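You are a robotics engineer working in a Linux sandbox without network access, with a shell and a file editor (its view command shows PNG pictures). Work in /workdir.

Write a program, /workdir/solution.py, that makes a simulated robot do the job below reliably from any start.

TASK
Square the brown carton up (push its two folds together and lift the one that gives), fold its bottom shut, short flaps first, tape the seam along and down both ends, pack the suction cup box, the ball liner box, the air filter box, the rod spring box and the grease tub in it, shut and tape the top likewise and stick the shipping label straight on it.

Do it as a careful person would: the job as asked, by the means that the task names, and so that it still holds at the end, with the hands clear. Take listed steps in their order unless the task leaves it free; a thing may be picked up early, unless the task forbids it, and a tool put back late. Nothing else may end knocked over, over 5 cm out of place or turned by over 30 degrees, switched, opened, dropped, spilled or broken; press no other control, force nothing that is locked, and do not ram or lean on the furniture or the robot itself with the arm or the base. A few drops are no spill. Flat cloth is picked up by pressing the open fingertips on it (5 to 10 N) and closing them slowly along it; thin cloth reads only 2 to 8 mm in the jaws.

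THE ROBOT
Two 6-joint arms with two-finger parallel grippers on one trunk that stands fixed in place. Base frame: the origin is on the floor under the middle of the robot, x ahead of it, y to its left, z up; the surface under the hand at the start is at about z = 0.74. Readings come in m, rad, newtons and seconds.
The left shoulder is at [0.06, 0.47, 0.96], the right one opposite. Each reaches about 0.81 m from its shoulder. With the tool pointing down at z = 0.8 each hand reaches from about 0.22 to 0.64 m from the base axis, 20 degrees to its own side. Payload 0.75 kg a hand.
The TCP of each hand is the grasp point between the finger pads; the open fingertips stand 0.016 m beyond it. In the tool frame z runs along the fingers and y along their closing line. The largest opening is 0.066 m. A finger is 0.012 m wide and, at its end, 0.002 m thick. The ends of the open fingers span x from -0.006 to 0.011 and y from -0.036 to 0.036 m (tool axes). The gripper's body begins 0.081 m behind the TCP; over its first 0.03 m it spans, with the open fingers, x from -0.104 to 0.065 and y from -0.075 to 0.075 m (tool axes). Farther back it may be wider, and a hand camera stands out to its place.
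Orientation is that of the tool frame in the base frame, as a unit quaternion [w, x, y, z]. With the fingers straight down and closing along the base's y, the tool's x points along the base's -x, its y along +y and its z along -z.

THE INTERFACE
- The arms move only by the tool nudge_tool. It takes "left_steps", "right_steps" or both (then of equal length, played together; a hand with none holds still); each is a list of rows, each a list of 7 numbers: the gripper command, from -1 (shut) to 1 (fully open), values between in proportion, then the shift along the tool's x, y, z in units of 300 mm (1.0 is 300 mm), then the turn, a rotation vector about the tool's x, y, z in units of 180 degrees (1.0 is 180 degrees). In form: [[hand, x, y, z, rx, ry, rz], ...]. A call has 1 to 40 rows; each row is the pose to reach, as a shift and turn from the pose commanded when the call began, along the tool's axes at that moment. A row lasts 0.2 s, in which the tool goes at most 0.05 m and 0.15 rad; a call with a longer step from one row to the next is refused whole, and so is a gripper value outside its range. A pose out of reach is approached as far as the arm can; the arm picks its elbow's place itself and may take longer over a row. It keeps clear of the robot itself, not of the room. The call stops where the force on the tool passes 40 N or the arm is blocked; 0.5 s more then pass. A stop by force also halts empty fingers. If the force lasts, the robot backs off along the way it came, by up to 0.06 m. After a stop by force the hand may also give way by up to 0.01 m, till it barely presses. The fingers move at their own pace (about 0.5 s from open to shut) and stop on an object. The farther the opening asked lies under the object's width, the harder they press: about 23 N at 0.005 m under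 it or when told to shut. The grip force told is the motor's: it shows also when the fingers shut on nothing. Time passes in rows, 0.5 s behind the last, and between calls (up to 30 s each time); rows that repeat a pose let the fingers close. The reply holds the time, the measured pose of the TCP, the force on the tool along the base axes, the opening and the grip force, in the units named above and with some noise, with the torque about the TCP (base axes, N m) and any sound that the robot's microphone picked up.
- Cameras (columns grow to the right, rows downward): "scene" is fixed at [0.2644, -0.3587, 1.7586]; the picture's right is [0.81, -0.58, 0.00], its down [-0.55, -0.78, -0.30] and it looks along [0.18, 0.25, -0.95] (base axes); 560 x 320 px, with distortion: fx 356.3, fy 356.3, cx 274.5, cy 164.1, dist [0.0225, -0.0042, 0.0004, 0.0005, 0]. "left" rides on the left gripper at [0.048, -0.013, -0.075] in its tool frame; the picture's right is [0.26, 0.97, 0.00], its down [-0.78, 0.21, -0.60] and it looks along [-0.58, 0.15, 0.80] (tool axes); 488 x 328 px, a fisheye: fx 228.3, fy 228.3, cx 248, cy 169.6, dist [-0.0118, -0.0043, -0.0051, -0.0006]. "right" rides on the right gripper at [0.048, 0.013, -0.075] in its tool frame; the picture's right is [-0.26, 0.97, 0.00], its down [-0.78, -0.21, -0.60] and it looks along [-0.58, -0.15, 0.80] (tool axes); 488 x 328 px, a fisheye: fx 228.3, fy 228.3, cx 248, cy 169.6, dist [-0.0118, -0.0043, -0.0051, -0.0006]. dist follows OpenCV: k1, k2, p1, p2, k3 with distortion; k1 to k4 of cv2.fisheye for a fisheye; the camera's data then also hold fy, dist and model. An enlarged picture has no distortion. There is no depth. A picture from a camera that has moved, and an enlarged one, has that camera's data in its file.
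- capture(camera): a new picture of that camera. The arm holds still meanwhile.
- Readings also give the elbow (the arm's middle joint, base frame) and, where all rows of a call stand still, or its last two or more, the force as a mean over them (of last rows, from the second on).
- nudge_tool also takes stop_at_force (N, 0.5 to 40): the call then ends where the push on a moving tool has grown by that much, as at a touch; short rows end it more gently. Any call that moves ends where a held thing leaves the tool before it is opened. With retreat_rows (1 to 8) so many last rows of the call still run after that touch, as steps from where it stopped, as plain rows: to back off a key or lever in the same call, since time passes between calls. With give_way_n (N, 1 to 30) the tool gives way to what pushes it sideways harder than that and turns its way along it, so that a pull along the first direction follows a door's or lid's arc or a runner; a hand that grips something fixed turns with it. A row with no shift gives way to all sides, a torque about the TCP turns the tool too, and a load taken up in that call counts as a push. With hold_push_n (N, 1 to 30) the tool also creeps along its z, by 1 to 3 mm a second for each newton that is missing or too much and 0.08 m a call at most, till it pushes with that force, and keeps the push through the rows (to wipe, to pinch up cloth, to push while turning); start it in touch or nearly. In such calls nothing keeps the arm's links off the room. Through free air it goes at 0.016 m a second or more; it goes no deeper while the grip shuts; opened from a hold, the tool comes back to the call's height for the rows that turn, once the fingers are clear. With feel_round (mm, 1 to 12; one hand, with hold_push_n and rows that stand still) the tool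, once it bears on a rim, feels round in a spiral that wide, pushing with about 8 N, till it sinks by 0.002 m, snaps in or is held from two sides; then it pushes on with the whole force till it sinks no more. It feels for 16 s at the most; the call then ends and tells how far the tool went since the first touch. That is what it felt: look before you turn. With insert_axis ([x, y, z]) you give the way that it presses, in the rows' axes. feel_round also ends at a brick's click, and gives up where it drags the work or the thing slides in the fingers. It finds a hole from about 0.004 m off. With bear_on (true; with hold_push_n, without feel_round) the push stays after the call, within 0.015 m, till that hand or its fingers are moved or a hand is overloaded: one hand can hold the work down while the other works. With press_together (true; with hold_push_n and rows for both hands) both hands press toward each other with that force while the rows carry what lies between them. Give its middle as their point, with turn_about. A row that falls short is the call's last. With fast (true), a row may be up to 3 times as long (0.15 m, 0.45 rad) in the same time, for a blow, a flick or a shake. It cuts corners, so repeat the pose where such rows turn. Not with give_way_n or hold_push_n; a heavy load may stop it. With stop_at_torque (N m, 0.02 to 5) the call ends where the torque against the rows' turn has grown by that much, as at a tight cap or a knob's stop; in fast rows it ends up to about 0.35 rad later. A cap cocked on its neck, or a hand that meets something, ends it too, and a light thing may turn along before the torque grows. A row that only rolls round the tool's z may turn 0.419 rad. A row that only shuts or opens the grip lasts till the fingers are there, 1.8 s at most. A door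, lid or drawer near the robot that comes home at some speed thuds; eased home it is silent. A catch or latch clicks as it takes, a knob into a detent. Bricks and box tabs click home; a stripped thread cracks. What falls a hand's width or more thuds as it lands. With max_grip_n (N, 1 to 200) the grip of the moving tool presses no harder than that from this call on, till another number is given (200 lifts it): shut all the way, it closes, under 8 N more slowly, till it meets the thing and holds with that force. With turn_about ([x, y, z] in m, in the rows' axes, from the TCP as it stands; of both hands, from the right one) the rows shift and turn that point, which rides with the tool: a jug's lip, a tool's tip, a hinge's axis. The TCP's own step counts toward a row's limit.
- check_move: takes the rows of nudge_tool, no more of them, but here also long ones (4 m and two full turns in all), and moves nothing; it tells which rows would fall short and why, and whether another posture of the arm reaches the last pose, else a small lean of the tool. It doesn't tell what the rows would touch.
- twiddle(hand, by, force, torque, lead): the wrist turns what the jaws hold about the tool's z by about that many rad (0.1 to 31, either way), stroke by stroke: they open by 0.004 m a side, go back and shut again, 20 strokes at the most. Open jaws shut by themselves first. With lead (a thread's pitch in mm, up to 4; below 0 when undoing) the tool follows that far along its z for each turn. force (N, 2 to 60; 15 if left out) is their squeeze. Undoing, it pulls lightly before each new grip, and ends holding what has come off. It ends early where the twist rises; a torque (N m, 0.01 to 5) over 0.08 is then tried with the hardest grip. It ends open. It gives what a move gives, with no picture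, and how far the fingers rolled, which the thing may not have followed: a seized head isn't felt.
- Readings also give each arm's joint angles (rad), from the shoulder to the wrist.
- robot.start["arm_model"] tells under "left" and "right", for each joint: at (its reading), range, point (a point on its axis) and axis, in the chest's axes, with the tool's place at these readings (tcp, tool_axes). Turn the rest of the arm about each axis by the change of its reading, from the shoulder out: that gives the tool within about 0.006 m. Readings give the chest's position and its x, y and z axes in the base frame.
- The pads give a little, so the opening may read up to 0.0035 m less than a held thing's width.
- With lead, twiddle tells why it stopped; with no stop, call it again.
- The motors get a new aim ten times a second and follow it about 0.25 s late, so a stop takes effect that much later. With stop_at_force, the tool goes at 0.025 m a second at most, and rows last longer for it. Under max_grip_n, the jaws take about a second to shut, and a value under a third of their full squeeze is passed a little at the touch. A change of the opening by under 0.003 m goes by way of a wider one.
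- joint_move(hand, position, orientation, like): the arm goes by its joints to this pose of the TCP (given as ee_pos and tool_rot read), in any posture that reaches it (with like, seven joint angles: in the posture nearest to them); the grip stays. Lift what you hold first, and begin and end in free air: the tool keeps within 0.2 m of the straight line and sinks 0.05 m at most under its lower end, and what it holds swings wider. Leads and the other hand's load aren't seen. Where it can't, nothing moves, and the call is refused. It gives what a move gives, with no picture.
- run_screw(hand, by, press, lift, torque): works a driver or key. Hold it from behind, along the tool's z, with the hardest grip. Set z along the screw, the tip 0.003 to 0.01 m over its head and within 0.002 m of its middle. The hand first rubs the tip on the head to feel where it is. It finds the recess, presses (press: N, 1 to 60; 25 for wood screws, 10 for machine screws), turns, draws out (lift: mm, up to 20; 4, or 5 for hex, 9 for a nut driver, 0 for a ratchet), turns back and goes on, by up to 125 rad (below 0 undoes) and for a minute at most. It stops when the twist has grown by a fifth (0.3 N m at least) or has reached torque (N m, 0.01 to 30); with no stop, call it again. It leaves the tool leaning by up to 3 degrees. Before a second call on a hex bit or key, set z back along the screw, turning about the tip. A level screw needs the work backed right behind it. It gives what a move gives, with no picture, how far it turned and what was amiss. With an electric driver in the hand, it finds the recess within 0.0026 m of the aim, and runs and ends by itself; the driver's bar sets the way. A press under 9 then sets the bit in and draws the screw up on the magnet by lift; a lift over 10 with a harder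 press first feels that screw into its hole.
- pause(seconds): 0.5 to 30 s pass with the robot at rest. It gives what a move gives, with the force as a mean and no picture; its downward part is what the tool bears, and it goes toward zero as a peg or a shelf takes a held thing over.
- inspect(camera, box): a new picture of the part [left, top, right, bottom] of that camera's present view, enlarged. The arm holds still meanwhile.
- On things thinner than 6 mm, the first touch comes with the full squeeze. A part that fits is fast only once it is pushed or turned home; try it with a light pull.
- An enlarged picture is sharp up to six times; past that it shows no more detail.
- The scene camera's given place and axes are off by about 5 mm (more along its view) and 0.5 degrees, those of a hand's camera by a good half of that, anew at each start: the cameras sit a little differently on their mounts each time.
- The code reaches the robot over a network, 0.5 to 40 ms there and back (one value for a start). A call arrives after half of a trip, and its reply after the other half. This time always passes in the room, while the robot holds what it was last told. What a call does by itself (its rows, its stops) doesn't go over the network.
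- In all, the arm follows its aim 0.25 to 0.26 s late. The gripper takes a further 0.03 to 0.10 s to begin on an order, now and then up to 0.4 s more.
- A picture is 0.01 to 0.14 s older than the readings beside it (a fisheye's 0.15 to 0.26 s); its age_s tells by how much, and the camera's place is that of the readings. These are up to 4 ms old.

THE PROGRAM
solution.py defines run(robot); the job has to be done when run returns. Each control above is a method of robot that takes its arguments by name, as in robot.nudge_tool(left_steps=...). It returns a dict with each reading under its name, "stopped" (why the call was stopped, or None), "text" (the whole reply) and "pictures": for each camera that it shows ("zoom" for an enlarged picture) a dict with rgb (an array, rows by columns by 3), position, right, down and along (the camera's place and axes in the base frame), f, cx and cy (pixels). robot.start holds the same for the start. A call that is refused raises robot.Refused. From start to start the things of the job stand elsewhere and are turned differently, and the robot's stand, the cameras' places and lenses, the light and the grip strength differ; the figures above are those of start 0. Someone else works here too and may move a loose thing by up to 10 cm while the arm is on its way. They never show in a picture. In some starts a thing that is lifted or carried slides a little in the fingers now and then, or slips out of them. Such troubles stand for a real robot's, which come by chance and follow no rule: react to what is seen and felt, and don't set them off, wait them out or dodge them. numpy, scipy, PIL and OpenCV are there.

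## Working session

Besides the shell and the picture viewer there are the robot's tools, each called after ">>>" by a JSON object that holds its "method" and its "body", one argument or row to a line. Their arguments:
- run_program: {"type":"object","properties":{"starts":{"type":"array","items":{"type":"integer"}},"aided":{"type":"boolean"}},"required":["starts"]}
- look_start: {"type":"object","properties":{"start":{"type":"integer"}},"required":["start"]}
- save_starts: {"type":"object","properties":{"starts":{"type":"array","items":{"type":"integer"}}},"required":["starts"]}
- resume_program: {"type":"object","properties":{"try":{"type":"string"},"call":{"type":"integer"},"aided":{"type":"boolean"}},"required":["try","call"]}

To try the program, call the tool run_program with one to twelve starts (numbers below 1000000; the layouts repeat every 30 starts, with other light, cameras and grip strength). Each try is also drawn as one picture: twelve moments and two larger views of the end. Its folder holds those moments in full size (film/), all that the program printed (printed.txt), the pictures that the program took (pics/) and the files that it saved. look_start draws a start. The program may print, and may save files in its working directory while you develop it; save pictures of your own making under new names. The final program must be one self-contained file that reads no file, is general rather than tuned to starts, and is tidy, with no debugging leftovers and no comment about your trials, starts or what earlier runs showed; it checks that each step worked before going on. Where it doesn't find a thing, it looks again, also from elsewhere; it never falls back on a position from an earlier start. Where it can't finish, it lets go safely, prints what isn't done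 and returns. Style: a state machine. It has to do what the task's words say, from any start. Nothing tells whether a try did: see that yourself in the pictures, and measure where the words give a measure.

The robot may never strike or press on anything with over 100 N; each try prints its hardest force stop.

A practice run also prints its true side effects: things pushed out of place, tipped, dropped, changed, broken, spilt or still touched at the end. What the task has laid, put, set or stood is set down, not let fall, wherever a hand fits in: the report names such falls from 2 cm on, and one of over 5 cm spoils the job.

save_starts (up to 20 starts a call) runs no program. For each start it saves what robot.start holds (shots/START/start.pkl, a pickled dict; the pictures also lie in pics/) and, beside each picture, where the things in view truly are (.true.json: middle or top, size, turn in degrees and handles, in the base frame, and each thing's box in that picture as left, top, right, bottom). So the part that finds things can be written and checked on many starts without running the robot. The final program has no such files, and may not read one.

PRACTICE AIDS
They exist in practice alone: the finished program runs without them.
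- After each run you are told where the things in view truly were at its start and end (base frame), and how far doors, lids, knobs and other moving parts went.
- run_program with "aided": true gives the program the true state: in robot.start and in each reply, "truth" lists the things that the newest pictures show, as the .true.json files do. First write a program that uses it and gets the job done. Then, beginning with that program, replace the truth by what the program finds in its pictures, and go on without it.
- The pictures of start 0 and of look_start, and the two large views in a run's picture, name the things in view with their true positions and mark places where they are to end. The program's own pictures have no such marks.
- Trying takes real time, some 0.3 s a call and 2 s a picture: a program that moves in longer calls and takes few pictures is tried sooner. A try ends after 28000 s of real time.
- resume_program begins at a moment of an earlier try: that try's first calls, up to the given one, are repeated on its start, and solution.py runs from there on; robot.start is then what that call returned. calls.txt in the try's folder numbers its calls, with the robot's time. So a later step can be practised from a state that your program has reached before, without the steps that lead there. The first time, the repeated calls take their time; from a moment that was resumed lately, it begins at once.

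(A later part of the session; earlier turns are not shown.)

```bash
cd /workdir; cat f/f_bench.py
```

```text
# ---------------------------------------------------------------- the bench: what is where, and how to look and to get about

PARKS = {'left': [(0.33, 0.36, 1.05), (0.25, 0.62, 1.02)],
         'right': [(0.33, -0.46, 1.08), (0.2, -0.47, 1.08), (0.17, -0.3, 1.05), (0.06, -0.27, 1.05), (0.06, -0.16, 1.05)]}
WORK_AREA = block((0.27, 0.74), (-0.56, 0.26), (TABLE, TABLE + 0.06))


def outline_of(boxes):
    return np.vstack([skin(box, 0.06) for box in boxes])


class Bench:
    def __init__(self, robot):
        self.arms = Arms(robot)
        self.camera = np.eye(3), np.zeros(3)
        self.view = Picture(robot.start['pictures']['scene'], *self.camera)
        self.near, self.left, self.room = fit_room(self.shown(robot.start['pictures']['scene']))
        self.goods, self.gun, self.label, self.tube, self.carton = {}, None, None, None, None
        self.extra = [block((0.25, 0.75), (-0.66, 0.3), (TABLE, 0.82))]

    # ---- getting about

    def obstacles(self, but=None):
        boxes = self.room + self.extra + [box for good, box in self.goods.items() if good != but]
        if self.gun and but != 'gun':
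            boxes += placed(GUN_BOXES, *self.gun)
        if self.label:
            boxes += placed([FEEDER], *self.label[:2])
        if self.tube:
            boxes += self.tube.boxes()
        return boxes + (self.carton.bulk() if self.carton else [])

    def posture(self, hand, keys, bend=0):
        """The best posture from which the hand can follow the keys, with the wrist bent a given way if told, and its ease."""
        arm, found = self.arms[hand], []
        for q in arm.kin.postures(*keys[0][:2]):
            if q[4] * bend >= 0 and (way := arm.follow(keys, q)):
                ease = min(map(arm.kin.ease, way))
                found.append((ease + 0.1 * (q[4] > 0), q, ease))
        return max(found, key=lambda item: item[0])[1:] if found else (None, -1)

    def reaches(self, strokes):
        return all(self.posture(hand, keys)[1] > 0 for hand in HANDS if (keys := keys_of(strokes, hand)))

    def room_for(self, hand, strokes, obstacles):
        """How freely a hand can do its part of the strokes; below zero where it cannot."""
        arm, keys = self.arms[hand], keys_of(strokes, hand)
        q, ease = self.posture(hand, keys)
        if q is None:
            return -1
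        return min(ease / 10, *(Solids(obstacles).gap(arm.points(q, 0.03)) for q in arm.follow(keys, q)))

    def go(self, hand, posture):
        arm = self.arms[hand]
        for q in self.arms.route(hand, posture, self.obstacles()):
            gently = arm.load and min(q[4], arm.aim[4]) > 0.2
            (self.arms.glide if gently else self.arms.swing)(hand, q)

    def approach(self, strokes, **bends):
        """Bring the named hands to where their strokes begin."""
        postures = {hand: self.posture(hand, keys_of(strokes, hand), bend)[0] for hand, bend in bends.items()}
        for hand, posture in postures.items():
            if posture is None:
                raise Trouble(f'the work is out of the {hand} hand\'s reach')
        for hand, posture in postures.items():
            other = OTHER[hand]
            if other in bends and Solids(self.arms[other].boxes()).gap(self.arms[hand].points(posture)) < 0.02:
                self.go(other, self.parks(other)[0])
            self.go(hand, posture)

    def play(self, strokes):
        for part in strokes:
            try:
                self.arms.move(part.speed, 0.5, part.hold, **part.ways)
            except Trouble:
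                if not part.may_stop:
                    raise

    def perform(self, strokes, **bends):
        self.approach(strokes, **bends)
        self.play(strokes)

    def parks(self, hand):
        """Postures that keep an arm out of the way, the handiest first."""
        arm, found = self.arms[hand], []
        for place in np.array(PARKS[hand]):
            back = (arm.kin.shoulder - place) * FLAT
            q = max(arm.kin.postures(place, leaning(back, 10, back)), key=lambda q: q[4])
            if not found or Solids(self.room).gap(arm.points(q)) > 0.025:
                found.append(q)
        return found

    def touch(self, hand, key):
        """Lower the hand through a key till the table stops it; the height of its lowest point there."""
        arm = self.arms[hand]
        self.arms.move(**{hand: raised(key, 0.018)}, hold=1)
        free, weight = arm.lag[2], arm.force[2]
        for depth in np.arange(0.001, 0.03, 0.004):
            self.arms.move(0.03, hold=1, **{hand: raised(key, -depth)})
            if arm.lag[2] - free > 0.006 or arm.force[2] - weight > 11:
                return hand_points(*arm.pose, arm.width)[:, 2].min() + 0.0005
        raise Trouble('the table is not where it was thought to be')

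    # ---- looking

    def shown(self, data, masked=True):
        return Picture(data, *self.camera, [box for hand in HANDS if masked for box in self.arms[hand].boxes(bare=True)])

    def enlarged(self, points, margin):
        """What the scene camera shows round these points."""
        uv, shape = self.view.project(points), V(1.75, 1)
        half = (np.ptp(uv, axis=0) / 2 + margin * self.view.focal / norm(points.mean(0) - self.view.eye)) / shape
        half = min(max(half.max(), 27), (self.view.size / shape).min() / 2) * shape
        middle = np.clip((uv.min(0) + uv.max(0)) / 2, half, self.view.size - half)
        box = np.r_[middle - half, middle + half].round().astype(int).tolist()
        return self.arms.robot.inspect(camera='scene', box=box)['pictures']['zoom']

    def hidden(self, hand, points, posture=None):
        return Solids(self.arms[hand].boxes(posture)).hide(points, self.view.eye, 0.01).mean()

    def look(self, points, margin=0.02, free=HANDS, allowed=0.03):
        """A picture of these points, with the free hands out of the way."""
        for hand in free:
            if (now := self.hidden(hand, points)) > allowed:
                share, n = min((max(self.hidden(hand, points, q), allowed), n) for n, q in enumerate(self.parks(hand)))
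                if share < now:
                    self.go(hand, self.parks(hand)[n])
        return self.shown(self.enlarged(points, margin))

    def seek(self, name, fit, boxes, free=HANDS, allowed=0.03):
        """Find a thing where it was last, else with a wider and freer view, else anywhere on the table."""
        points = outline_of(boxes)
        for attempt in range(2 if boxes[0] is WORK_AREA else 0, 3):
            if attempt == 2:
                points = outline_of([WORK_AREA])
            if (found := fit(self.look(points, (0.035, 0.12, 0.04)[attempt], free, 0 if attempt else allowed), attempt)) is not None:
                return found
        raise Trouble(f'the {name} is not to be seen')

    def find_good(self, good, free=HANDS):
        self.goods[good] = self.seek(good.name, lambda picture, _: fit_good(picture, good), [self.goods.get(good, WORK_AREA)], free)

    def find_goods(self):
        picture = self.look(outline_of(list(self.goods.values()) or [block((0.28, 0.62), (self.left - 0.36, self.left), (TABLE, 0.78))]))
        for good in GOODS:
            if box := fit_good(picture, good):
                self.goods[good] = box
            else:
                self.find_good(good)

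    def find_gun(self, free=HANDS):
        boxes = placed(GUN_BOXES, *self.gun) if self.gun else [WORK_AREA]
        self.gun = self.seek('tape gun', lambda picture, _: fit_gun(picture), boxes, free)

    def find_label(self):
        self.label = self.seek('label', lambda picture, _: fit_label(picture), [self.label or WORK_AREA])

    def find_flat(self):
        def fit(picture, attempt):
            if self.tube and not attempt:
                return fit_flat(picture, self.tube.middle, 0.03, self.tube.yaw + np.arange(-8, 9, 2))
            return fit_flat(picture, V(0.43, self.left - 0.45, 0), 0.16, range(-135, -44, 2))

        self.tube = self.seek('flat carton', fit, self.tube.boxes() if self.tube else [WORK_AREA])

    def find_tube(self):
        self.tube = self.seek('opened carton', lambda picture, _: fit_tube(picture, self.tube), self.tube.boxes(), allowed=0.1)

    def find_carton(self, free=HANDS, **flaps):
        def fit(picture, attempt):
            return fit_carton(picture, self.carton, flaps, (0.035, 0.09, 0.12)[attempt], (14, 24, 36)[attempt])

        self.carton = self.seek('carton', fit, self.carton.boxes(), free, 0.1)

    def has_moved(self, hand, tint, shape):
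        """Whether the camera on a hand that hovers over a thing shows it off its place."""
        data = self.arms.robot.capture(camera=hand)['pictures'][hand]
        (p0, R0), (p1, R1) = self.arms[hand].read_pose, self.arms[hand].pose
        picture = Picture(data, R1 @ R0.T, p1 + R1 @ R0.T @ (data['position'] - p0) - data['position'])
        uv = picture.project(shape)
        inside = np.vstack([uv.mean(0) + share * (uv - uv.mean(0)) for share in (0.3, 0.5, 0.7)])
        seen = sample(picture.free * (1 - picture.tint('dark')), inside) > 0.5
        return seen.mean() > 0.3 and sample(picture.tint(tint), inside)[seen].mean() < 0.8

    # ---- learning the errors of the camera and of the joints

    def showing_postures(self, hand, count=8):
        """Varied postures in which the scene camera sees both fingertips, in a short order."""
        arm, solids, chance = self.arms[hand], Solids(self.obstacles()), np.random.default_rng(1)
        found, sideways = [], (-0.12, 0.16) if hand == 'left' else (-0.42, 0)
        for _ in range(600):
            point = V(chance.uniform(0.34, 0.56), chance.uniform(*sideways), 0.815 + 0.15 * (len(found) % 2) * chance.random())
            toward = heading(bearing(arm.kin.shoulder - point) + chance.uniform(-80, 80))
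            p, R = tip_at(point, leaning(toward, chance.uniform(25, 65), toward) @ rotz(chance.choice([0, 180]) + chance.uniform(-60, 60)))
            q = min(arm.kin.postures(p, R), key=lambda q: abs(q[3]), default=None)
            tips = point + np.array([V(0, s * 0.034, -z) for s in (1, -1) for z in (0, 0.02)]) @ R.T
            if q is None or arm.kin.ease(q) < 0.1 or solids.gap(arm.points(q)) < 0.03:
                continue
            uv = self.view.project(point)
            if (uv > 30).all() and (uv < self.view.size - 30).all() and \
                    not Solids(placed(PALM, p, R) + arm.boxes(q)[-2:]).hide(tips, self.view.eye, 0.012).any():
                found.append(q)
            if len(found) == count:
                break
        order = [arm.aim]
        while found:
            found.sort(key=lambda q: -np.abs(q - order[-1]).sum())
            order.append(found.pop())
        return order[1:]

    def touching_keys(self, hand):
        """Two free spots on the table, far apart, that the hand reaches."""
        kin, found = self.arms[hand].kin, []
        solids = Solids([box for box in self.obstacles() if box is not self.room[1]])
        for x, y in itertools.product(np.arange(self.near + 0.05, 0.68, 0.02), self.left - np.arange(0.03, 0.75, 0.02)):
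            toward = (kin.shoulder - V(x, y, 0)) * FLAT
            if 0.3 < norm(toward) < 0.68 and (room := solids.gap(V(x, y, TABLE + 0.005)[None])) > 0.03:
                key = tip_at(V(x, y, TABLE), leaning(toward, np.interp(norm(toward), (0.5, 0.68), (5, 40)), toward), 0)
                found.append((min(room, 0.06), key))
        found = [key for _, key in sorted(found, key=lambda item: -item[0])[:150]
                 if solids.gap(hand_points(*key)) > 0.022 and self.posture(hand, [raised(key, 0.1), raised(key, -0.02)], 1)[1] > 0.05]
        return found[:1] + sorted(found[1:], key=lambda key: -norm(key[0] - found[0][0]))[:1]

    def learn(self, shots, touches, reach):
        """Fit the errors to the fingertips in these pictures and to the touches; how well that fits."""
        sights = []
        for hand, angles, width, picture in shots:
            picture.place(*self.camera)
            pose = self.arms[hand].kin.pose(angles + self.arms[hand].offsets)
            sights.append((hand, angles, picture, find_fingers(picture, *pose, width, reach)))
        errors, misfit = solve_errors(self.arms, sights, touches)
        self.camera = rmat(errors[:3]), errors[3:6]
        self.view.place(*self.camera)
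        for hand, offsets in zip(HANDS, errors[6:].reshape(2, 6)):
            arm = self.arms[hand]
            arm.aim, arm.offsets = arm.aim + offsets - arm.offsets, offsets
        return misfit

    # ---- handling the goods

    def grasps(self, hand, good, box, solids, options):
        """The options by which the hand can take a good from above, the best first, with their merits."""
        arm, found = self.arms[hand], []
        for grasp in options:
            key = good_key(box, grasp)
            low, high = (max(arm.kin.postures(*raised(key, up)), key=lambda q: q[4], default=None) for up in (0, 0.07))
            if low is None or high is None or min(low[4], high[4]) < 0 or np.abs(low - high).max() > 0.9:
                continue
            if (ease := min(arm.kin.ease(low), arm.kin.ease(high))) > 0:
                gap = min(solids.gap(arm.points(q, opening_for(good))) for q in (low, (low + high) / 2, high))
                if gap > 0.003:
                    askew = abs(grasp.roll) + abs(wrap(grasp.turn, 90)) * (good != TUB)
                    found.append((50 * min(gap, 0.012) + ease - abs(grasp.lean) / 100 - askew / 30, grasp))
        return sorted(found, reverse=True)

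    def take(self, hand, good, grasp):
        arm, box = self.arms[hand], self.goods[good]
        key = (*good_key(box, grasp), opening_for(good))
        self.approach([stroke(0, **{hand: [raised(key, 0.07), key]})], **{hand: 1})
        self.arms.move(**{hand: raised(key, 0.04)}, hold=1)
        if self.has_moved(hand, good.tint, good_shape(good, box)):
            raise Trouble(f'the {good.name} has been moved')
        self.arms.settle(hand)
        self.arms.move(0.05, hold=1, **{hand: key})
        if arm.lag[2] > 0.006:
            raise Trouble(f'a finger came down on the {good.name}')
        self.arms.grip(hand, 0)
        self.check_held(hand, good)
        p, R = arm.goal
        arm.load = [Box((box.centre - p) @ R, R.T @ box.axes, box.half)]
        del self.goods[good]
        self.arms.move(0.1, **{hand: raised(key[:2], 0.07)})
        self.check_held(hand, good)

    def check_held(self, hand, good):
        if abs(self.arms[hand].width + 0.002 - good.size[1] / 1000) > 0.006:
            self.arms[hand].load = []
            raise Trouble(f'the {good.name} is not in the {hand} hand')

    def put(self, hand, good, key, height, opening):
        """Carry a good to a height over a key, set it down there and leave it."""
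        self.approach([stroke(0, **{hand: [raised(key, height), key]})], **{hand: 1})
        self.check_held(hand, good)
        self.arms.move(**{hand: raised(key, min(height, 0.09))}, hold=1)
        self.arms.settle(hand)
        self.play([stroke(0.08, **{hand: raised(key, 0.02)}), stroke(0.03, 1, **{hand: key})])
        self.check_held(hand, good)
        self.arms.grip(hand, opening, 3)
        self.arms[hand].load = []
        self.arms.move(0.1, **{hand: raised(key, height)})

    def free_spots(self, good, solids):
        """Places on the table with room for a good, the roomiest first."""
        spots = [(min(solids.gap(V(x, y, TABLE + 0.02)[None]), 0.07), x, y)
                 for x in np.arange(self.near + 0.055, 0.68, 0.025) for y in self.left - np.arange(0.045, 0.72, 0.025)]
        return [(room, x, y) for room, x, y in sorted(spots, reverse=True) if room > good.size[0] / 2000 + 0.018]

    def plan_shift(self, good, hands, taken, merit):
        """A hand, a grasp and the best free place to move a good to, clear of the boxes that are taken; or None."""
        box, things = self.goods[good], self.obstacles(but=good)
        solids = Solids(things)
        spots = self.free_spots(good, Solids([thing for thing in things if thing is not self.room[1]] + taken))
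        ways = sorted(((value, hand, grasp) for hand in hands
                       for value, grasp in self.grasps(hand, good, box, solids, any_grasp(good))), reverse=True)
        tried, found = set(), []
        for _, hand, grasp in ways:
            if (hand, grasp.lean) in tried or found or len(tried) > 8:
                continue
            tried.add((hand, grasp.lean))
            for room, x, y in spots:
                reach = [norm((self.arms[name].kin.shoulder - V(x, y, 0)) * FLAT) for name in (hand, 'right')]
                if reach[0] > 0.6 + 0.19 * sind(abs(grasp.lean)) or len(found) > 12 or (hands == ['left'] and reach[1] > 0.67):
                    continue
                for yaw in range(0, 360, 30):
                    goal = good_box(good, x, y, yaw)
                    if (way := self.grasps(hand, good, goal, solids, [grasp])) and (value := merit(good, goal)) is not None:
                        found.append((min(value, way[0][0]) + 10 * room, (hand, grasp, goal)))
        return max(found, key=lambda item: item[0])[1] if found else None

    def shift(self, good, hand, grasp, goal):
        self.take(hand, good, grasp)
        self.put(hand, good, raised(good_key(goal, grasp), -0.001), 0.07, opening_for(good))
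        self.goods[good] = goal


def opening_for(good):
    return min(OPEN, good.size[1] / 1000 + 0.02)


def turns_of(good):
    return range(0, 360, 30 if good == TUB else 90 if good.size[0] == good.size[1] else 180)


def packing_grasps(good):
    return [Grasp(turn, good.slot[3], 0) for turn in turns_of(good)]


def relay_grasps(good):
    return [Grasp(turn, lean, roll) for turn in turns_of(good) for lean in (0, 15, -15, 30, -30, -42)
            for roll in ((0,) if good == TUB else (0, 12, -12))]


def any_grasp(good):
    askew = ((0, 0), (0, 12), (0, -12), (0, 22), (0, -22), (20, 14), (20, -14), (-20, 14), (-20, -14))
    return [Grasp(turn + twist, lean, roll) for turn in turns_of(good) for lean in (0, 15, -15, 30, -30, -42, -52)
            for twist, roll in (askew[:1] if good == TUB else askew)]
```

```bash
cd /workdir; cat f/b_arms.py; cat f/c_things.py
```

```text
# ---------------------------------------------------------------- the arms

HANDS = ('left', 'right')
OTHER = {'left': 'right', 'right': 'left'}
OPEN = 0.066
WAIST_TORQUE = 9.6
TIP = V(0.0025, 0, 0.016)                               # the fingertips in the tool frame
SAG = V(0.013, 0.003, 0.003, 0.015, 0.015, 0.03)            # rad that a joint yields to 1 N m
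STICK = V(0.003, 0.010, 0.006, 0.0015, 0.0015, 0.004)   # rad that a joint loses to friction
PALM = [block(*spans, scale=0.001) for spans in (
    ((-19, 19), (-75, 75), (-81, -100)), ((19, 62), (-26, 26), (-70, -92)), ((-115, -60), (-25, 25), (-92, -140)),
    ((-60, -19), (-15, 15), (-85, -115)), ((-30, 30), (-32, 32), (-100, -230)))]
PALM_POINTS = np.vstack([skin(box, step) for box, step in zip(PALM, (0.015, 0.015, 0.018, 0.02, 0.035))])
FINGER_POINTS = np.vstack([[V(x, y, 16 - 61 * s) / 1000 for s in np.linspace(0, 1, 8)
                            for x in np.linspace(-1.5 - 19 * s, 6 + 22 * s, 3) for y in (6 * s, 2 + 22 * s)],
                           skin(block((-20, 29), (6, 24), (-45, -81), 0.001), 0.02)])
LINK_POINTS = 0.036 * np.vstack([np.eye(3), -np.eye(3), CORNERS / math.sqrt(3)])
PLATFORM = block((-0.4, 0.19), (-0.6, 0.6), (0, 0.83))


def tip_at(point, R, opening=None, tip=TIP):
    """The key that puts the fingertips on a point."""
    return (point - R @ tip, R) if opening is None else (point - R @ tip, R, opening)


def hand_points(p, R, opening):
    finger = FINGER_POINTS + LEFT * opening / 2
    return p + np.vstack([PALM_POINTS, finger, finger * V(1, -1, 1)]) @ R.T


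class Kinematics:
    """A waist, a shoulder, an elbow and a spherical wrist."""
    JOINTS = [0, 1, 3, 4, 5, 6]

    def __init__(self, model, chest):
        at, points, self.limits = (np.array(model[key])[self.JOINTS] for key in ('at', 'point', 'range'))
        mirror = model['axis'][0][2]
        self.sign = V(mirror, 1, 1, mirror, 1, mirror)
        self.shoulder = points[1] + chest
        self.upper = (rmat(UP * mirror * at[0]) @ rmat(LEFT * at[1])).T @ (points[2] - points[1]) * V(1, 0, 1)
        self.fore, self.hand = norm(points[4] - points[2]), norm(model['tcp'] - points[4])

    def chain(self, q):
        """The tool's pose, a point on each joint's axis, and the axes."""
        q = q * self.sign
        waist = rmat(UP * q[0])
        elbow = self.shoulder + waist @ rmat(LEFT * q[1]) @ self.upper
        fore = waist @ rmat(LEFT * (q[1] + q[2]))
        wrist = elbow + self.fore * fore[:, 2]
        bent = fore @ rmat(UP * q[3]) @ rmat(LEFT * q[4])
        R = bent @ rmat(UP * q[5])
        points = np.array([self.shoulder, self.shoulder, elbow, (elbow + 2 * wrist) / 3, wrist, wrist + 0.105 * R[:, 2]])
        axes = np.array([UP, waist[:, 1], waist[:, 1], fore[:, 2], bent[:, 1], R[:, 2]]) * self.sign[:, None]
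        return wrist + self.hand * R[:, 2], R, points, axes

    def pose(self, q):
        return self.chain(q)[:2]

    def postures(self, p, R):
        """The postures with the elbow up that reach a pose: one for each way that the wrist can bend."""
        w = p - self.hand * R[:, 2] - self.shoulder
        upper, offset = norm(self.upper), math.atan2(self.upper[0], self.upper[2])
        c = (w @ w - upper ** 2 - self.fore ** 2) / (2 * upper * self.fore)
        if abs(c) > 0.975:
            return []
        waist, elbow = math.atan2(w[1], w[0]), math.acos(c) + offset
        lift = math.acos(w[2] / norm(w)) - math.atan2(self.fore * math.sqrt(1 - c * c), upper + self.fore * c) - offset
        M = (rmat(UP * waist) @ rmat(LEFT * (lift + elbow))).T @ R
        bend = math.acos(min(1, max(-1, M[2, 2])))
        found = [self.sign * V(waist, lift, elbow, math.atan2(s * M[1, 2], s * M[0, 2]), s * bend,
                               math.atan2(s * M[2, 1], -s * M[2, 0])) for s in (1, -1)]
        return [q for q in found if self.slack(q) > 0]

    def slack(self, q):
        """How far the posture is from the nearest joint limit."""
        return min((q - self.limits[:, 0]).min(), (self.limits[:, 1] - q).min()) - 0.06

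    def ease(self, q):
        """How far the posture is from a limit, a straight elbow or a straight wrist, up to plenty."""
        return min(self.slack(q), q[2] - 0.42, abs(q[4]) - 0.15, 0.5)

    def nearest(self, p, R, q):
        return min(self.postures(p, R), key=lambda other: np.abs(other - q).sum(), default=None)

    def torques(self, q, push):
        """What the arm's weight and the answer to a push of the tool ask of each joint."""
        p, R, points, axes = self.chain(q)
        masses = ((0.8, 0.3 * points[1] + 0.7 * points[2]), (0.33, 0.45 * points[2] + 0.55 * points[3]),
                  (0.4, (points[3] + points[4]) / 2), (0.1, (points[4] + points[5]) / 2),
                  (0.55, p - R @ V(0.008, 0, 0.115)))
        torque = (np.cross(push, p - points) * axes).sum(1)
        for n, (mass, centre) in enumerate(masses, 2):
            lever = centre - points[:n]
            torque[:n] += 9.81 * mass * (lever[:, 0] * axes[:n, 1] - lever[:, 1] * axes[:n, 0])
        return torque


class Arm:
    """One arm: its readings, the errors of its joints, and what it was last told."""

    def __init__(self, name, start):
        self.name = name
        self.kin = Kinematics(start['arm_model'][name], V(*start['chest position']))
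        self.offsets = np.zeros(6)      # true joint angles less the readings
        self.load = []                  # boxes that it carries, in the tool frame
        self.read(start)
        self.give_up_aim(sagging=True)
        self.opening = self.width

    def read(self, reply):
        name = self.name
        self.read_pose = V(*reply[name + '_ee_pos']), Rotation.from_quat(np.roll(reply[name + '_tool_rot'], -1)).as_matrix()
        self.angles = V(*reply[name + '_joint angles'])[Kinematics.JOINTS]
        self.width, self.force = reply[name + '_grip_width'], V(*reply[name + '_force'])

    def give_up_aim(self, sagging=False):
        """Take the present posture as the aim, as the robot does when a move ends early."""
        self.stick, self.trim, self.push = np.zeros(6), np.zeros(6), np.zeros(3)
        self.aim = self.angles + self.offsets
        self.told = self.command(self.aim) if sagging else self.read_pose

    def command(self, q):
        """The pose to ask for, so that the soft joints come to rest in the true posture q."""
        q = q - self.offsets
        return self.kin.pose(q - SAG * self.kin.torques(q, self.push) + self.stick + self.trim)

    def rows(self, plan):
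        """The rows of one call for a plan, as far as they turn the tool by less than half a turn."""
        p0, R0 = self.told
        rows = ([min(1.0, 2 * opening / OPEN - 1), *((p - p0) @ R0 / 0.3).tolist(), *(rvec(R0.T @ R) / math.pi).tolist()]
                for (p, R), opening, _ in plan)
        return list(itertools.takewhile(lambda row: math.hypot(*row[4:]) < 0.9, rows))

    @property
    def pose(self):
        (p, R), (p0, R0), (p1, R1) = self.read_pose, self.kin.pose(self.angles), self.kin.pose(self.angles + self.offsets)
        return p + p1 - p0, R1 @ R0.T @ R

    @property
    def goal(self):
        return self.kin.pose(self.aim)

    @property
    def tip(self):
        p, R = self.pose
        return p + R @ TIP

    @property
    def lag(self):
        """How far the tool is held off its goal."""
        return self.pose[0] - self.goal[0]

    def points(self, q, opening=None):
        """Points on the hand, the back of the elbow, the forearm and the load in a posture."""
        p, R, joints, axes = self.kin.chain(q)
        parts = [hand_points(p, R, self.opening if opening is None else opening),
                 joints[2] + 0.06 * cross(unit(joints[2] - joints[1]), axes[1]) + LINK_POINTS]
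        parts += [joints[2] + (joints[4] - joints[2]) * share + LINK_POINTS for share in np.linspace(0, 1, 6)]
        return np.vstack(parts + [p + skin(box, 0.03) @ R.T for box in self.load])

    def strength(self, point, direction):
        """How hard the waist can push there in a level direction."""
        return WAIST_TORQUE / max(0.3, abs(cross(point - self.kin.shoulder, direction)[2]))

    def boxes(self, q=None, bare=False):
        p, R, joints, axes = self.kin.chain(self.aim if q is None else q)
        fingers = [block(x, (s * self.width / 2, s * (self.width / 2 + thick)), z) for s in (1, -1)
                   for x, thick, z in (((-0.01, 0.018), 0.012, (-0.015, 0.016)), ((-0.02, 0.029), 0.024, (-0.081, -0.015)))]
        links = [Box((a + b) / 2, frame(b - a, axes[1]), V(width, 0.035, norm(b - a) / 2 + 0.03))
                 for a, b, width in ((joints[1], joints[2], 0.055), (joints[2], joints[4], 0.04))]
        return placed(PALM + fingers + ([] if bare else self.load), p, R) + links

    def follow(self, keys, q, step=0.25):
        """The postures along keys from the posture q on, or None where the arm cannot follow them."""
        way = []
        for p, R, *_ in keys:
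            p0, R0 = self.kin.pose(q)
            turn = rvec(R @ R0.T)
            count = math.ceil(max(norm(p - p0) / 0.2, norm(turn), 1e-6) / step)
            for share in np.arange(1, count + 1) / count:
                last, q = q, self.kin.nearest(p0 + share * (p - p0), rmat(share * turn) @ R0, q)
                if q is None or np.abs(q - last).max() > 1.0:
                    return None
            way.append(q)
        return way


class Arms:
    """Both arms, moved in true coordinates."""

    def __init__(self, robot):
        self.robot = robot
        self.left, self.right = Arm('left', robot.start), Arm('right', robot.start)
        self.shoulders, self.heard = (self.left.kin.shoulder, self.right.kin.shoulder), []

    def __getitem__(self, hand):
        return getattr(self, hand)

    def call(self, hands, control, **arguments):
        """Run a control of the robot; a move that ends early is a Trouble."""
        try:
            reply = getattr(self.robot, control)(**arguments)
        except self.robot.Refused as refusal:
            raise Trouble(f'{control} was refused: {refusal}') from refusal
        self.left.read(reply)
        self.right.read(reply)
        lines = reply['text'].split('\n')
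        self.heard += [sound for line in lines if line.startswith('heard: ') for sound in line[7:].split(', ')]
        short = [line for line in lines if 'out of reach' in line]
        if reply['stopped'] or short:
            for hand in hands:
                self[hand].give_up_aim(sagging=not reply['stopped'])
            raise Trouble(reply['stopped'] or short[0])

    def move(self, speed=0.12, turn=0.6, hold=0, **ways):
        """Move one hand or both through keys along straight lines; they pass their n-th keys together."""
        ways = {hand: [way] if isinstance(way, tuple) else list(way) for hand, way in ways.items()}
        count = max(map(len, ways.values()))
        for hand, way in ways.items():
            keys = [(*self[hand].goal, self[hand].opening, self[hand].push)]
            for key in way + way[-1:] * (count - len(way)):
                keys.append((*key, *(keys[-1][2], np.zeros(3))[len(key) - 2:]))
            ways[hand] = keys
        spans = np.max([[max(norm(b[0] - a[0]) / speed, norm(rvec(b[1] @ a[1].T)) / turn, norm(b[3] - a[3]) / 12, 1e-3)
                         for a, b in zip(way, way[1:])] for way in ways.values()], axis=0)
        times = np.r_[0, np.cumsum(spans)]
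        ticks = math.ceil(times[-1] / 0.2)
        phases = np.interp(np.r_[np.arange(1, ticks + 1) / ticks, np.ones(hold)] * times[-1], times, np.arange(count + 1))
        plans = {hand: self.plan(self[hand], way, phases) for hand, way in ways.items()}
        while any(plans.values()):
            rows = {hand: self[hand].rows(plan[:40]) for hand, plan in plans.items()}
            count = min(map(len, rows.values()))
            for hand, plan in plans.items():
                self[hand].opening = plan[count - 1][1]
            self.call(plans, 'nudge_tool', **{hand + '_steps': part[:count] for hand, part in rows.items()})
            for hand, plan in plans.items():
                self[hand].told, _, self[hand].aim = plan[count - 1]
                del plan[:count]

    @staticmethod
    def plan(arm, keys, phases):
        """For each row: the pose to ask for, the opening and the true posture."""
        q, rows = arm.aim, []
        for phase in phases:
            n = min(len(keys) - 2, max(0, math.ceil(phase - 1e-9) - 1))
            (p0, R0, _, push0), (p1, R1, opening, push1), share = keys[n], keys[n + 1], phase - n
            last, q = q, arm.kin.nearest(p0 + share * (p1 - p0), rmat(share * rvec(R1 @ R0.T)) @ R0, q)
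            if q is None or np.abs(q - last).max() > 0.9:
                raise Trouble(f'the {arm.name} hand cannot reach {p1.round(3)}')
            arm.stick, arm.push = np.clip(arm.stick + 2 * (q - last), -STICK, STICK), push0 + share * (push1 - push0)
            rows.append((arm.command(q), float(opening), q))
        return rows

    def grip(self, hand, opening, rows=4):
        self.move(**{hand: (*self[hand].goal, opening)}, hold=rows - 1)

    def settle(self, *hands):
        """Take out what the hands lag in free air."""
        for arm in map(self.__getitem__, hands):
            arm.trim = arm.trim + arm.aim - arm.angles - arm.offsets
        self.move(**{hand: self[hand].goal for hand in hands}, hold=1)

    def swing(self, hand, posture, step=1.5):
        """Go to a posture along the straight line between the joint angles, in shorter steps where the robot declines."""
        arm = self[hand]
        start = arm.aim
        count = math.ceil(np.abs(posture - start).max() / step + 1e-9)
        for n in range(1, count + 1):
            q = start + (posture - start) * n / count
            if n < count and abs(q[4]) < 0.25:
                q[4] = math.copysign(0.25, posture[4])
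            arm.stick, arm.trim, arm.push = STICK * np.sign(q - arm.aim), np.zeros(6), np.zeros(3)
            p, R = arm.command(q)
            try:
                self.call([hand], 'joint_move', hand=hand, position=p.tolist(), like=np.insert(q - arm.offsets, 2, 0).tolist(),
                          orientation=np.roll(Rotation.from_matrix(R).as_quat(), 1).tolist())
            except Trouble as trouble:
                if step < 0.5 or not trouble.__cause__:
                    raise
                return self.swing(hand, posture, step / 2)
            arm.told, arm.aim = (p, R), q

    def glide(self, hand, posture):
        """The same at a gentle pace, with the wrist bent as it is."""
        arm = self[hand]
        count = math.ceil(np.abs(posture - arm.aim).max() / 0.12 + 1e-9)
        self.move(**{hand: [arm.kin.pose(q) for q in np.linspace(arm.aim, posture, count + 1)[1:]]}, speed=0.15, turn=0.5)

    def route(self, hand, posture, obstacles):
        """Postures that lead to this one clear of the obstacles and of the other arm."""
        arm = self[hand]
        solids = Solids(obstacles + self[OTHER[hand]].boxes())
        ends = [(q, solids.gap(arm.points(q))) for q in (arm.aim, posture)]

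        def clear(q):
            wanted = min([0.03] + [gap - 0.003 + 0.04 * np.abs(q - end).max() for end, gap in ends])
            return arm.kin.slack(q) > 0 and solids.gap(arm.points(q)) > wanted

        def open_line(a, b):
            return all(map(clear, np.linspace(a, b, int(np.abs(a - b).max() / 0.05) + 2)[1:]))

        lifts = [V(0, -lift, 0, 0, 0, 0) for lift in (0, 0.15, 0.3, 0.5, 0.75, 1.0)]
        starts = [arm.aim + lift for lift in lifts if open_line(arm.aim, arm.aim + lift)]
        goals = [posture + lift for lift in lifts if open_line(posture, posture + lift)]
        ways = sorted(([a, b] for a in starts for b in goals), key=lambda way: -way[0][1] - way[1][1])
        chance = np.random.default_rng(0)
        ways += [[a, (a + b) / 2 + chance.normal(0, V(0.4, 0.4, 0.4, 0.6, 0.5, 0.6)), b] for a, b in ways[:8] * 25]
        for way in ways:
            if all(map(clear, way)) and all(map(open_line, way, way[1:])):
                way = [arm.aim] + way + [posture]
                return [b for a, b in zip(way, way[1:]) if np.abs(a - b).max() > 1e-6]
        raise Trouble(f'there is no free way for the {hand} hand')


# ---------------------------------------------------------------- the things of the job

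HALF_LENGTH, HALF_WIDTH, CARD, FLAP = 0.1165, 0.0812, 0.004, 0.08
SIDES = ('near', 'far', 'left', 'right')
FLAT_HALF = V(0.1955, 0.132, 0.005)
LABEL_HALF, LABEL_Z = V(0.057, 0.038, 0.0), 0.815
FEEDER = block((-0.034, 0.088), (-0.06, 0.06), (TABLE - LABEL_Z, 0))    # in the label's frame
BOARD_SLOPE = 40

# size and slot are in mm; a slot is x, y and turn in the carton, and the tool's two leans there
Good = namedtuple('Good', 'name tint size slot')
GOODS = [Good('suction cup box', 'teal', (55, 55, 40), (-72, 3, 0, 22, 0)),
         Good('ball liner box', 'green', (60, 40, 30), (60, -27, 180, 18, 10)),
         Good('air filter box', 'blue', (62, 42, 40), (-3, 29, 0, -6, 10)),
         Good('rod spring box', 'red', (62, 40, 28), (71, 26, 180, 20, -10)),
         Good('grease tub', 'yellow', (51, 51, 38), (-8, -28, 0, -20, -10))]
TUB = GOODS[-1]


def drum(centre, radius, low, high, taper=1.0):
    """Points round both ends of an upright cylinder or cone."""
    ring = radius * np.array([heading(angle) for angle in range(0, 360, 12)])
    return np.vstack([V(*centre, low) + taper * ring, V(*centre, high) + ring])


def good_box(good, x, y, yaw, floor=TABLE):
    return Box(V(x, y, floor + good.size[2] / 2000), rotz(yaw), V(*good.size) / 2000)


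def good_shape(good, box):
    if good == TUB:
        return drum(box.centre[:2], box.half[0], box.centre[2] - box.half[2], box.centre[2] + box.half[2], 0.86)
    return corners(box)


# The tape gun's frame: from the middle of the roller, x from the handle to the head, z along the roller.
ROLL, ROLL_RADIUS, ROLLER_RADIUS, GUN_Z = V(-0.1075, 0.061, 0), 0.055, 0.0123, 0.7725
HANDLE = block((-0.2955, -0.1665), (0.0232, 0.0448), (-0.02, 0.0145))
GUN_BOXES = [HANDLE, block((-0.034, 0.013), (-0.013, 0.028), (-0.03, 0.025)), block((-0.19, -0.02), (0.0, 0.07), (-0.0325, -0.025)),
             *(Box(ROLL, rotz(angle), V(0.053, 0.022, 0.028)) for angle in range(0, 180, 45))]
GUN_LOOKS = [('red', drum(ROLL[:2], 0.0365, 0.0255, 0.026)), ('dark', drum((0, 0), ROLLER_RADIUS, 0.012, 0.024)),
             ('red', corners(Box(HANDLE.centre, HANDLE.axes, HANDLE.half - V(0.001, 0.001, 0.004)))),
             ('tape', drum(ROLL[:2], ROLL_RADIUS, -0.024, 0.0245))]


class Carton(namedtuple('Carton', 'x y yaw skew near far left right crease')):
    """The standing carton. yaw points to its near end; the upper flaps' angles count inward from upright.

    crease is the height of the long flaps' creases: it stands on its lower flaps or on its taped bottom.
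    """
    ON_FLAPS, ON_BOTTOM = 0.922, 0.846

    @property
    def centre(self):
        return V(self.x, self.y, 0)

    @property
    def along(self):
        return heading(self.yaw)

    @property
    def across(self):
        return heading(self.yaw - 90)

    def at(self, along=0.0, across=0.0, up=0.0):
        """A point toward the near end, toward the left side and above the long creases."""
        return self.centre + self.along * along + self.across * across + UP * (self.crease + up)

    def hinge(self, side):
        """The middle of a side's upper crease, the side's outward direction and its half length."""
        ends = heading(self.yaw - 90 + self.skew)
        sign = 1 if side in ('near', 'left') else -1
        if side in ('near', 'far'):
            return self.at(sign * HALF_LENGTH, up=-CARD), sign * cross(UP, ends), HALF_WIDTH
        return self.at() + sign * HALF_WIDTH * ends, sign * self.across, HALF_LENGTH

    def on_flap(self, side, angle, reach, gap=0.0):
        """A point off a flap's middle plane, on its outer side, when the flap stands at this angle."""
        hinge, out, _ = self.hinge(side)
        return hinge + (UP * cosd(angle) - out * sind(angle)) * reach + (out * cosd(angle) + UP * sind(angle)) * gap

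    def flap(self, side):
        angle, (hinge, out, half) = getattr(self, side), self.hinge(side)
        return Box(self.on_flap(side, angle, FLAP / 2), frame(self.on_flap(side, angle, 1) - hinge, cross(UP, out)),
                   V(half - 0.003, CARD / 2, FLAP / 2))

    def wall(self, side):
        hinge, out, half = self.hinge(side)
        height = hinge[2] - TABLE
        return Box(hinge - UP * height / 2, frame(UP, cross(UP, out)), V(half + 0.001, CARD / 2, height / 2))

    def boxes(self):
        return [self.flap(side) for side in SIDES] + [self.wall(side) for side in SIDES]

    def bulk(self):
        """The same with the inside filled."""
        height = self.crease - TABLE
        return self.boxes() + [Box(self.at(up=-height / 2), rotz(self.yaw), V(HALF_LENGTH, HALF_WIDTH, height / 2))]


class Tube(namedtuple('Tube', 'x y yaw angle')):
    """The carton lying on a long side. (x, y) is its left fold, yaw points to the right one, angle is how far it is open."""

    @property
    def fold(self):
        return V(self.x, self.y, TABLE)

    @property
    def along(self):
        return heading(self.yaw)

    @property
    def middle(self):
        return self.fold + self.along * (CARD / 2 + HALF_LENGTH + HALF_WIDTH * cosd(self.angle)) + UP * (
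            CARD / 2 + HALF_WIDTH * sind(self.angle))

    def boxes(self):
        rise, depth = self.along * cosd(self.angle) + UP * sind(self.angle), cross(UP, self.along)
        return [Box(self.middle + sign * away, frame(run, depth), V(reach, CARD / 2, half))
                for away, run, reach, half in ((rise * HALF_WIDTH, self.along, 0.132, HALF_LENGTH),
                                               (self.along * HALF_LENGTH, rise, 0.128, HALF_WIDTH)) for sign in (1, -1)]
```

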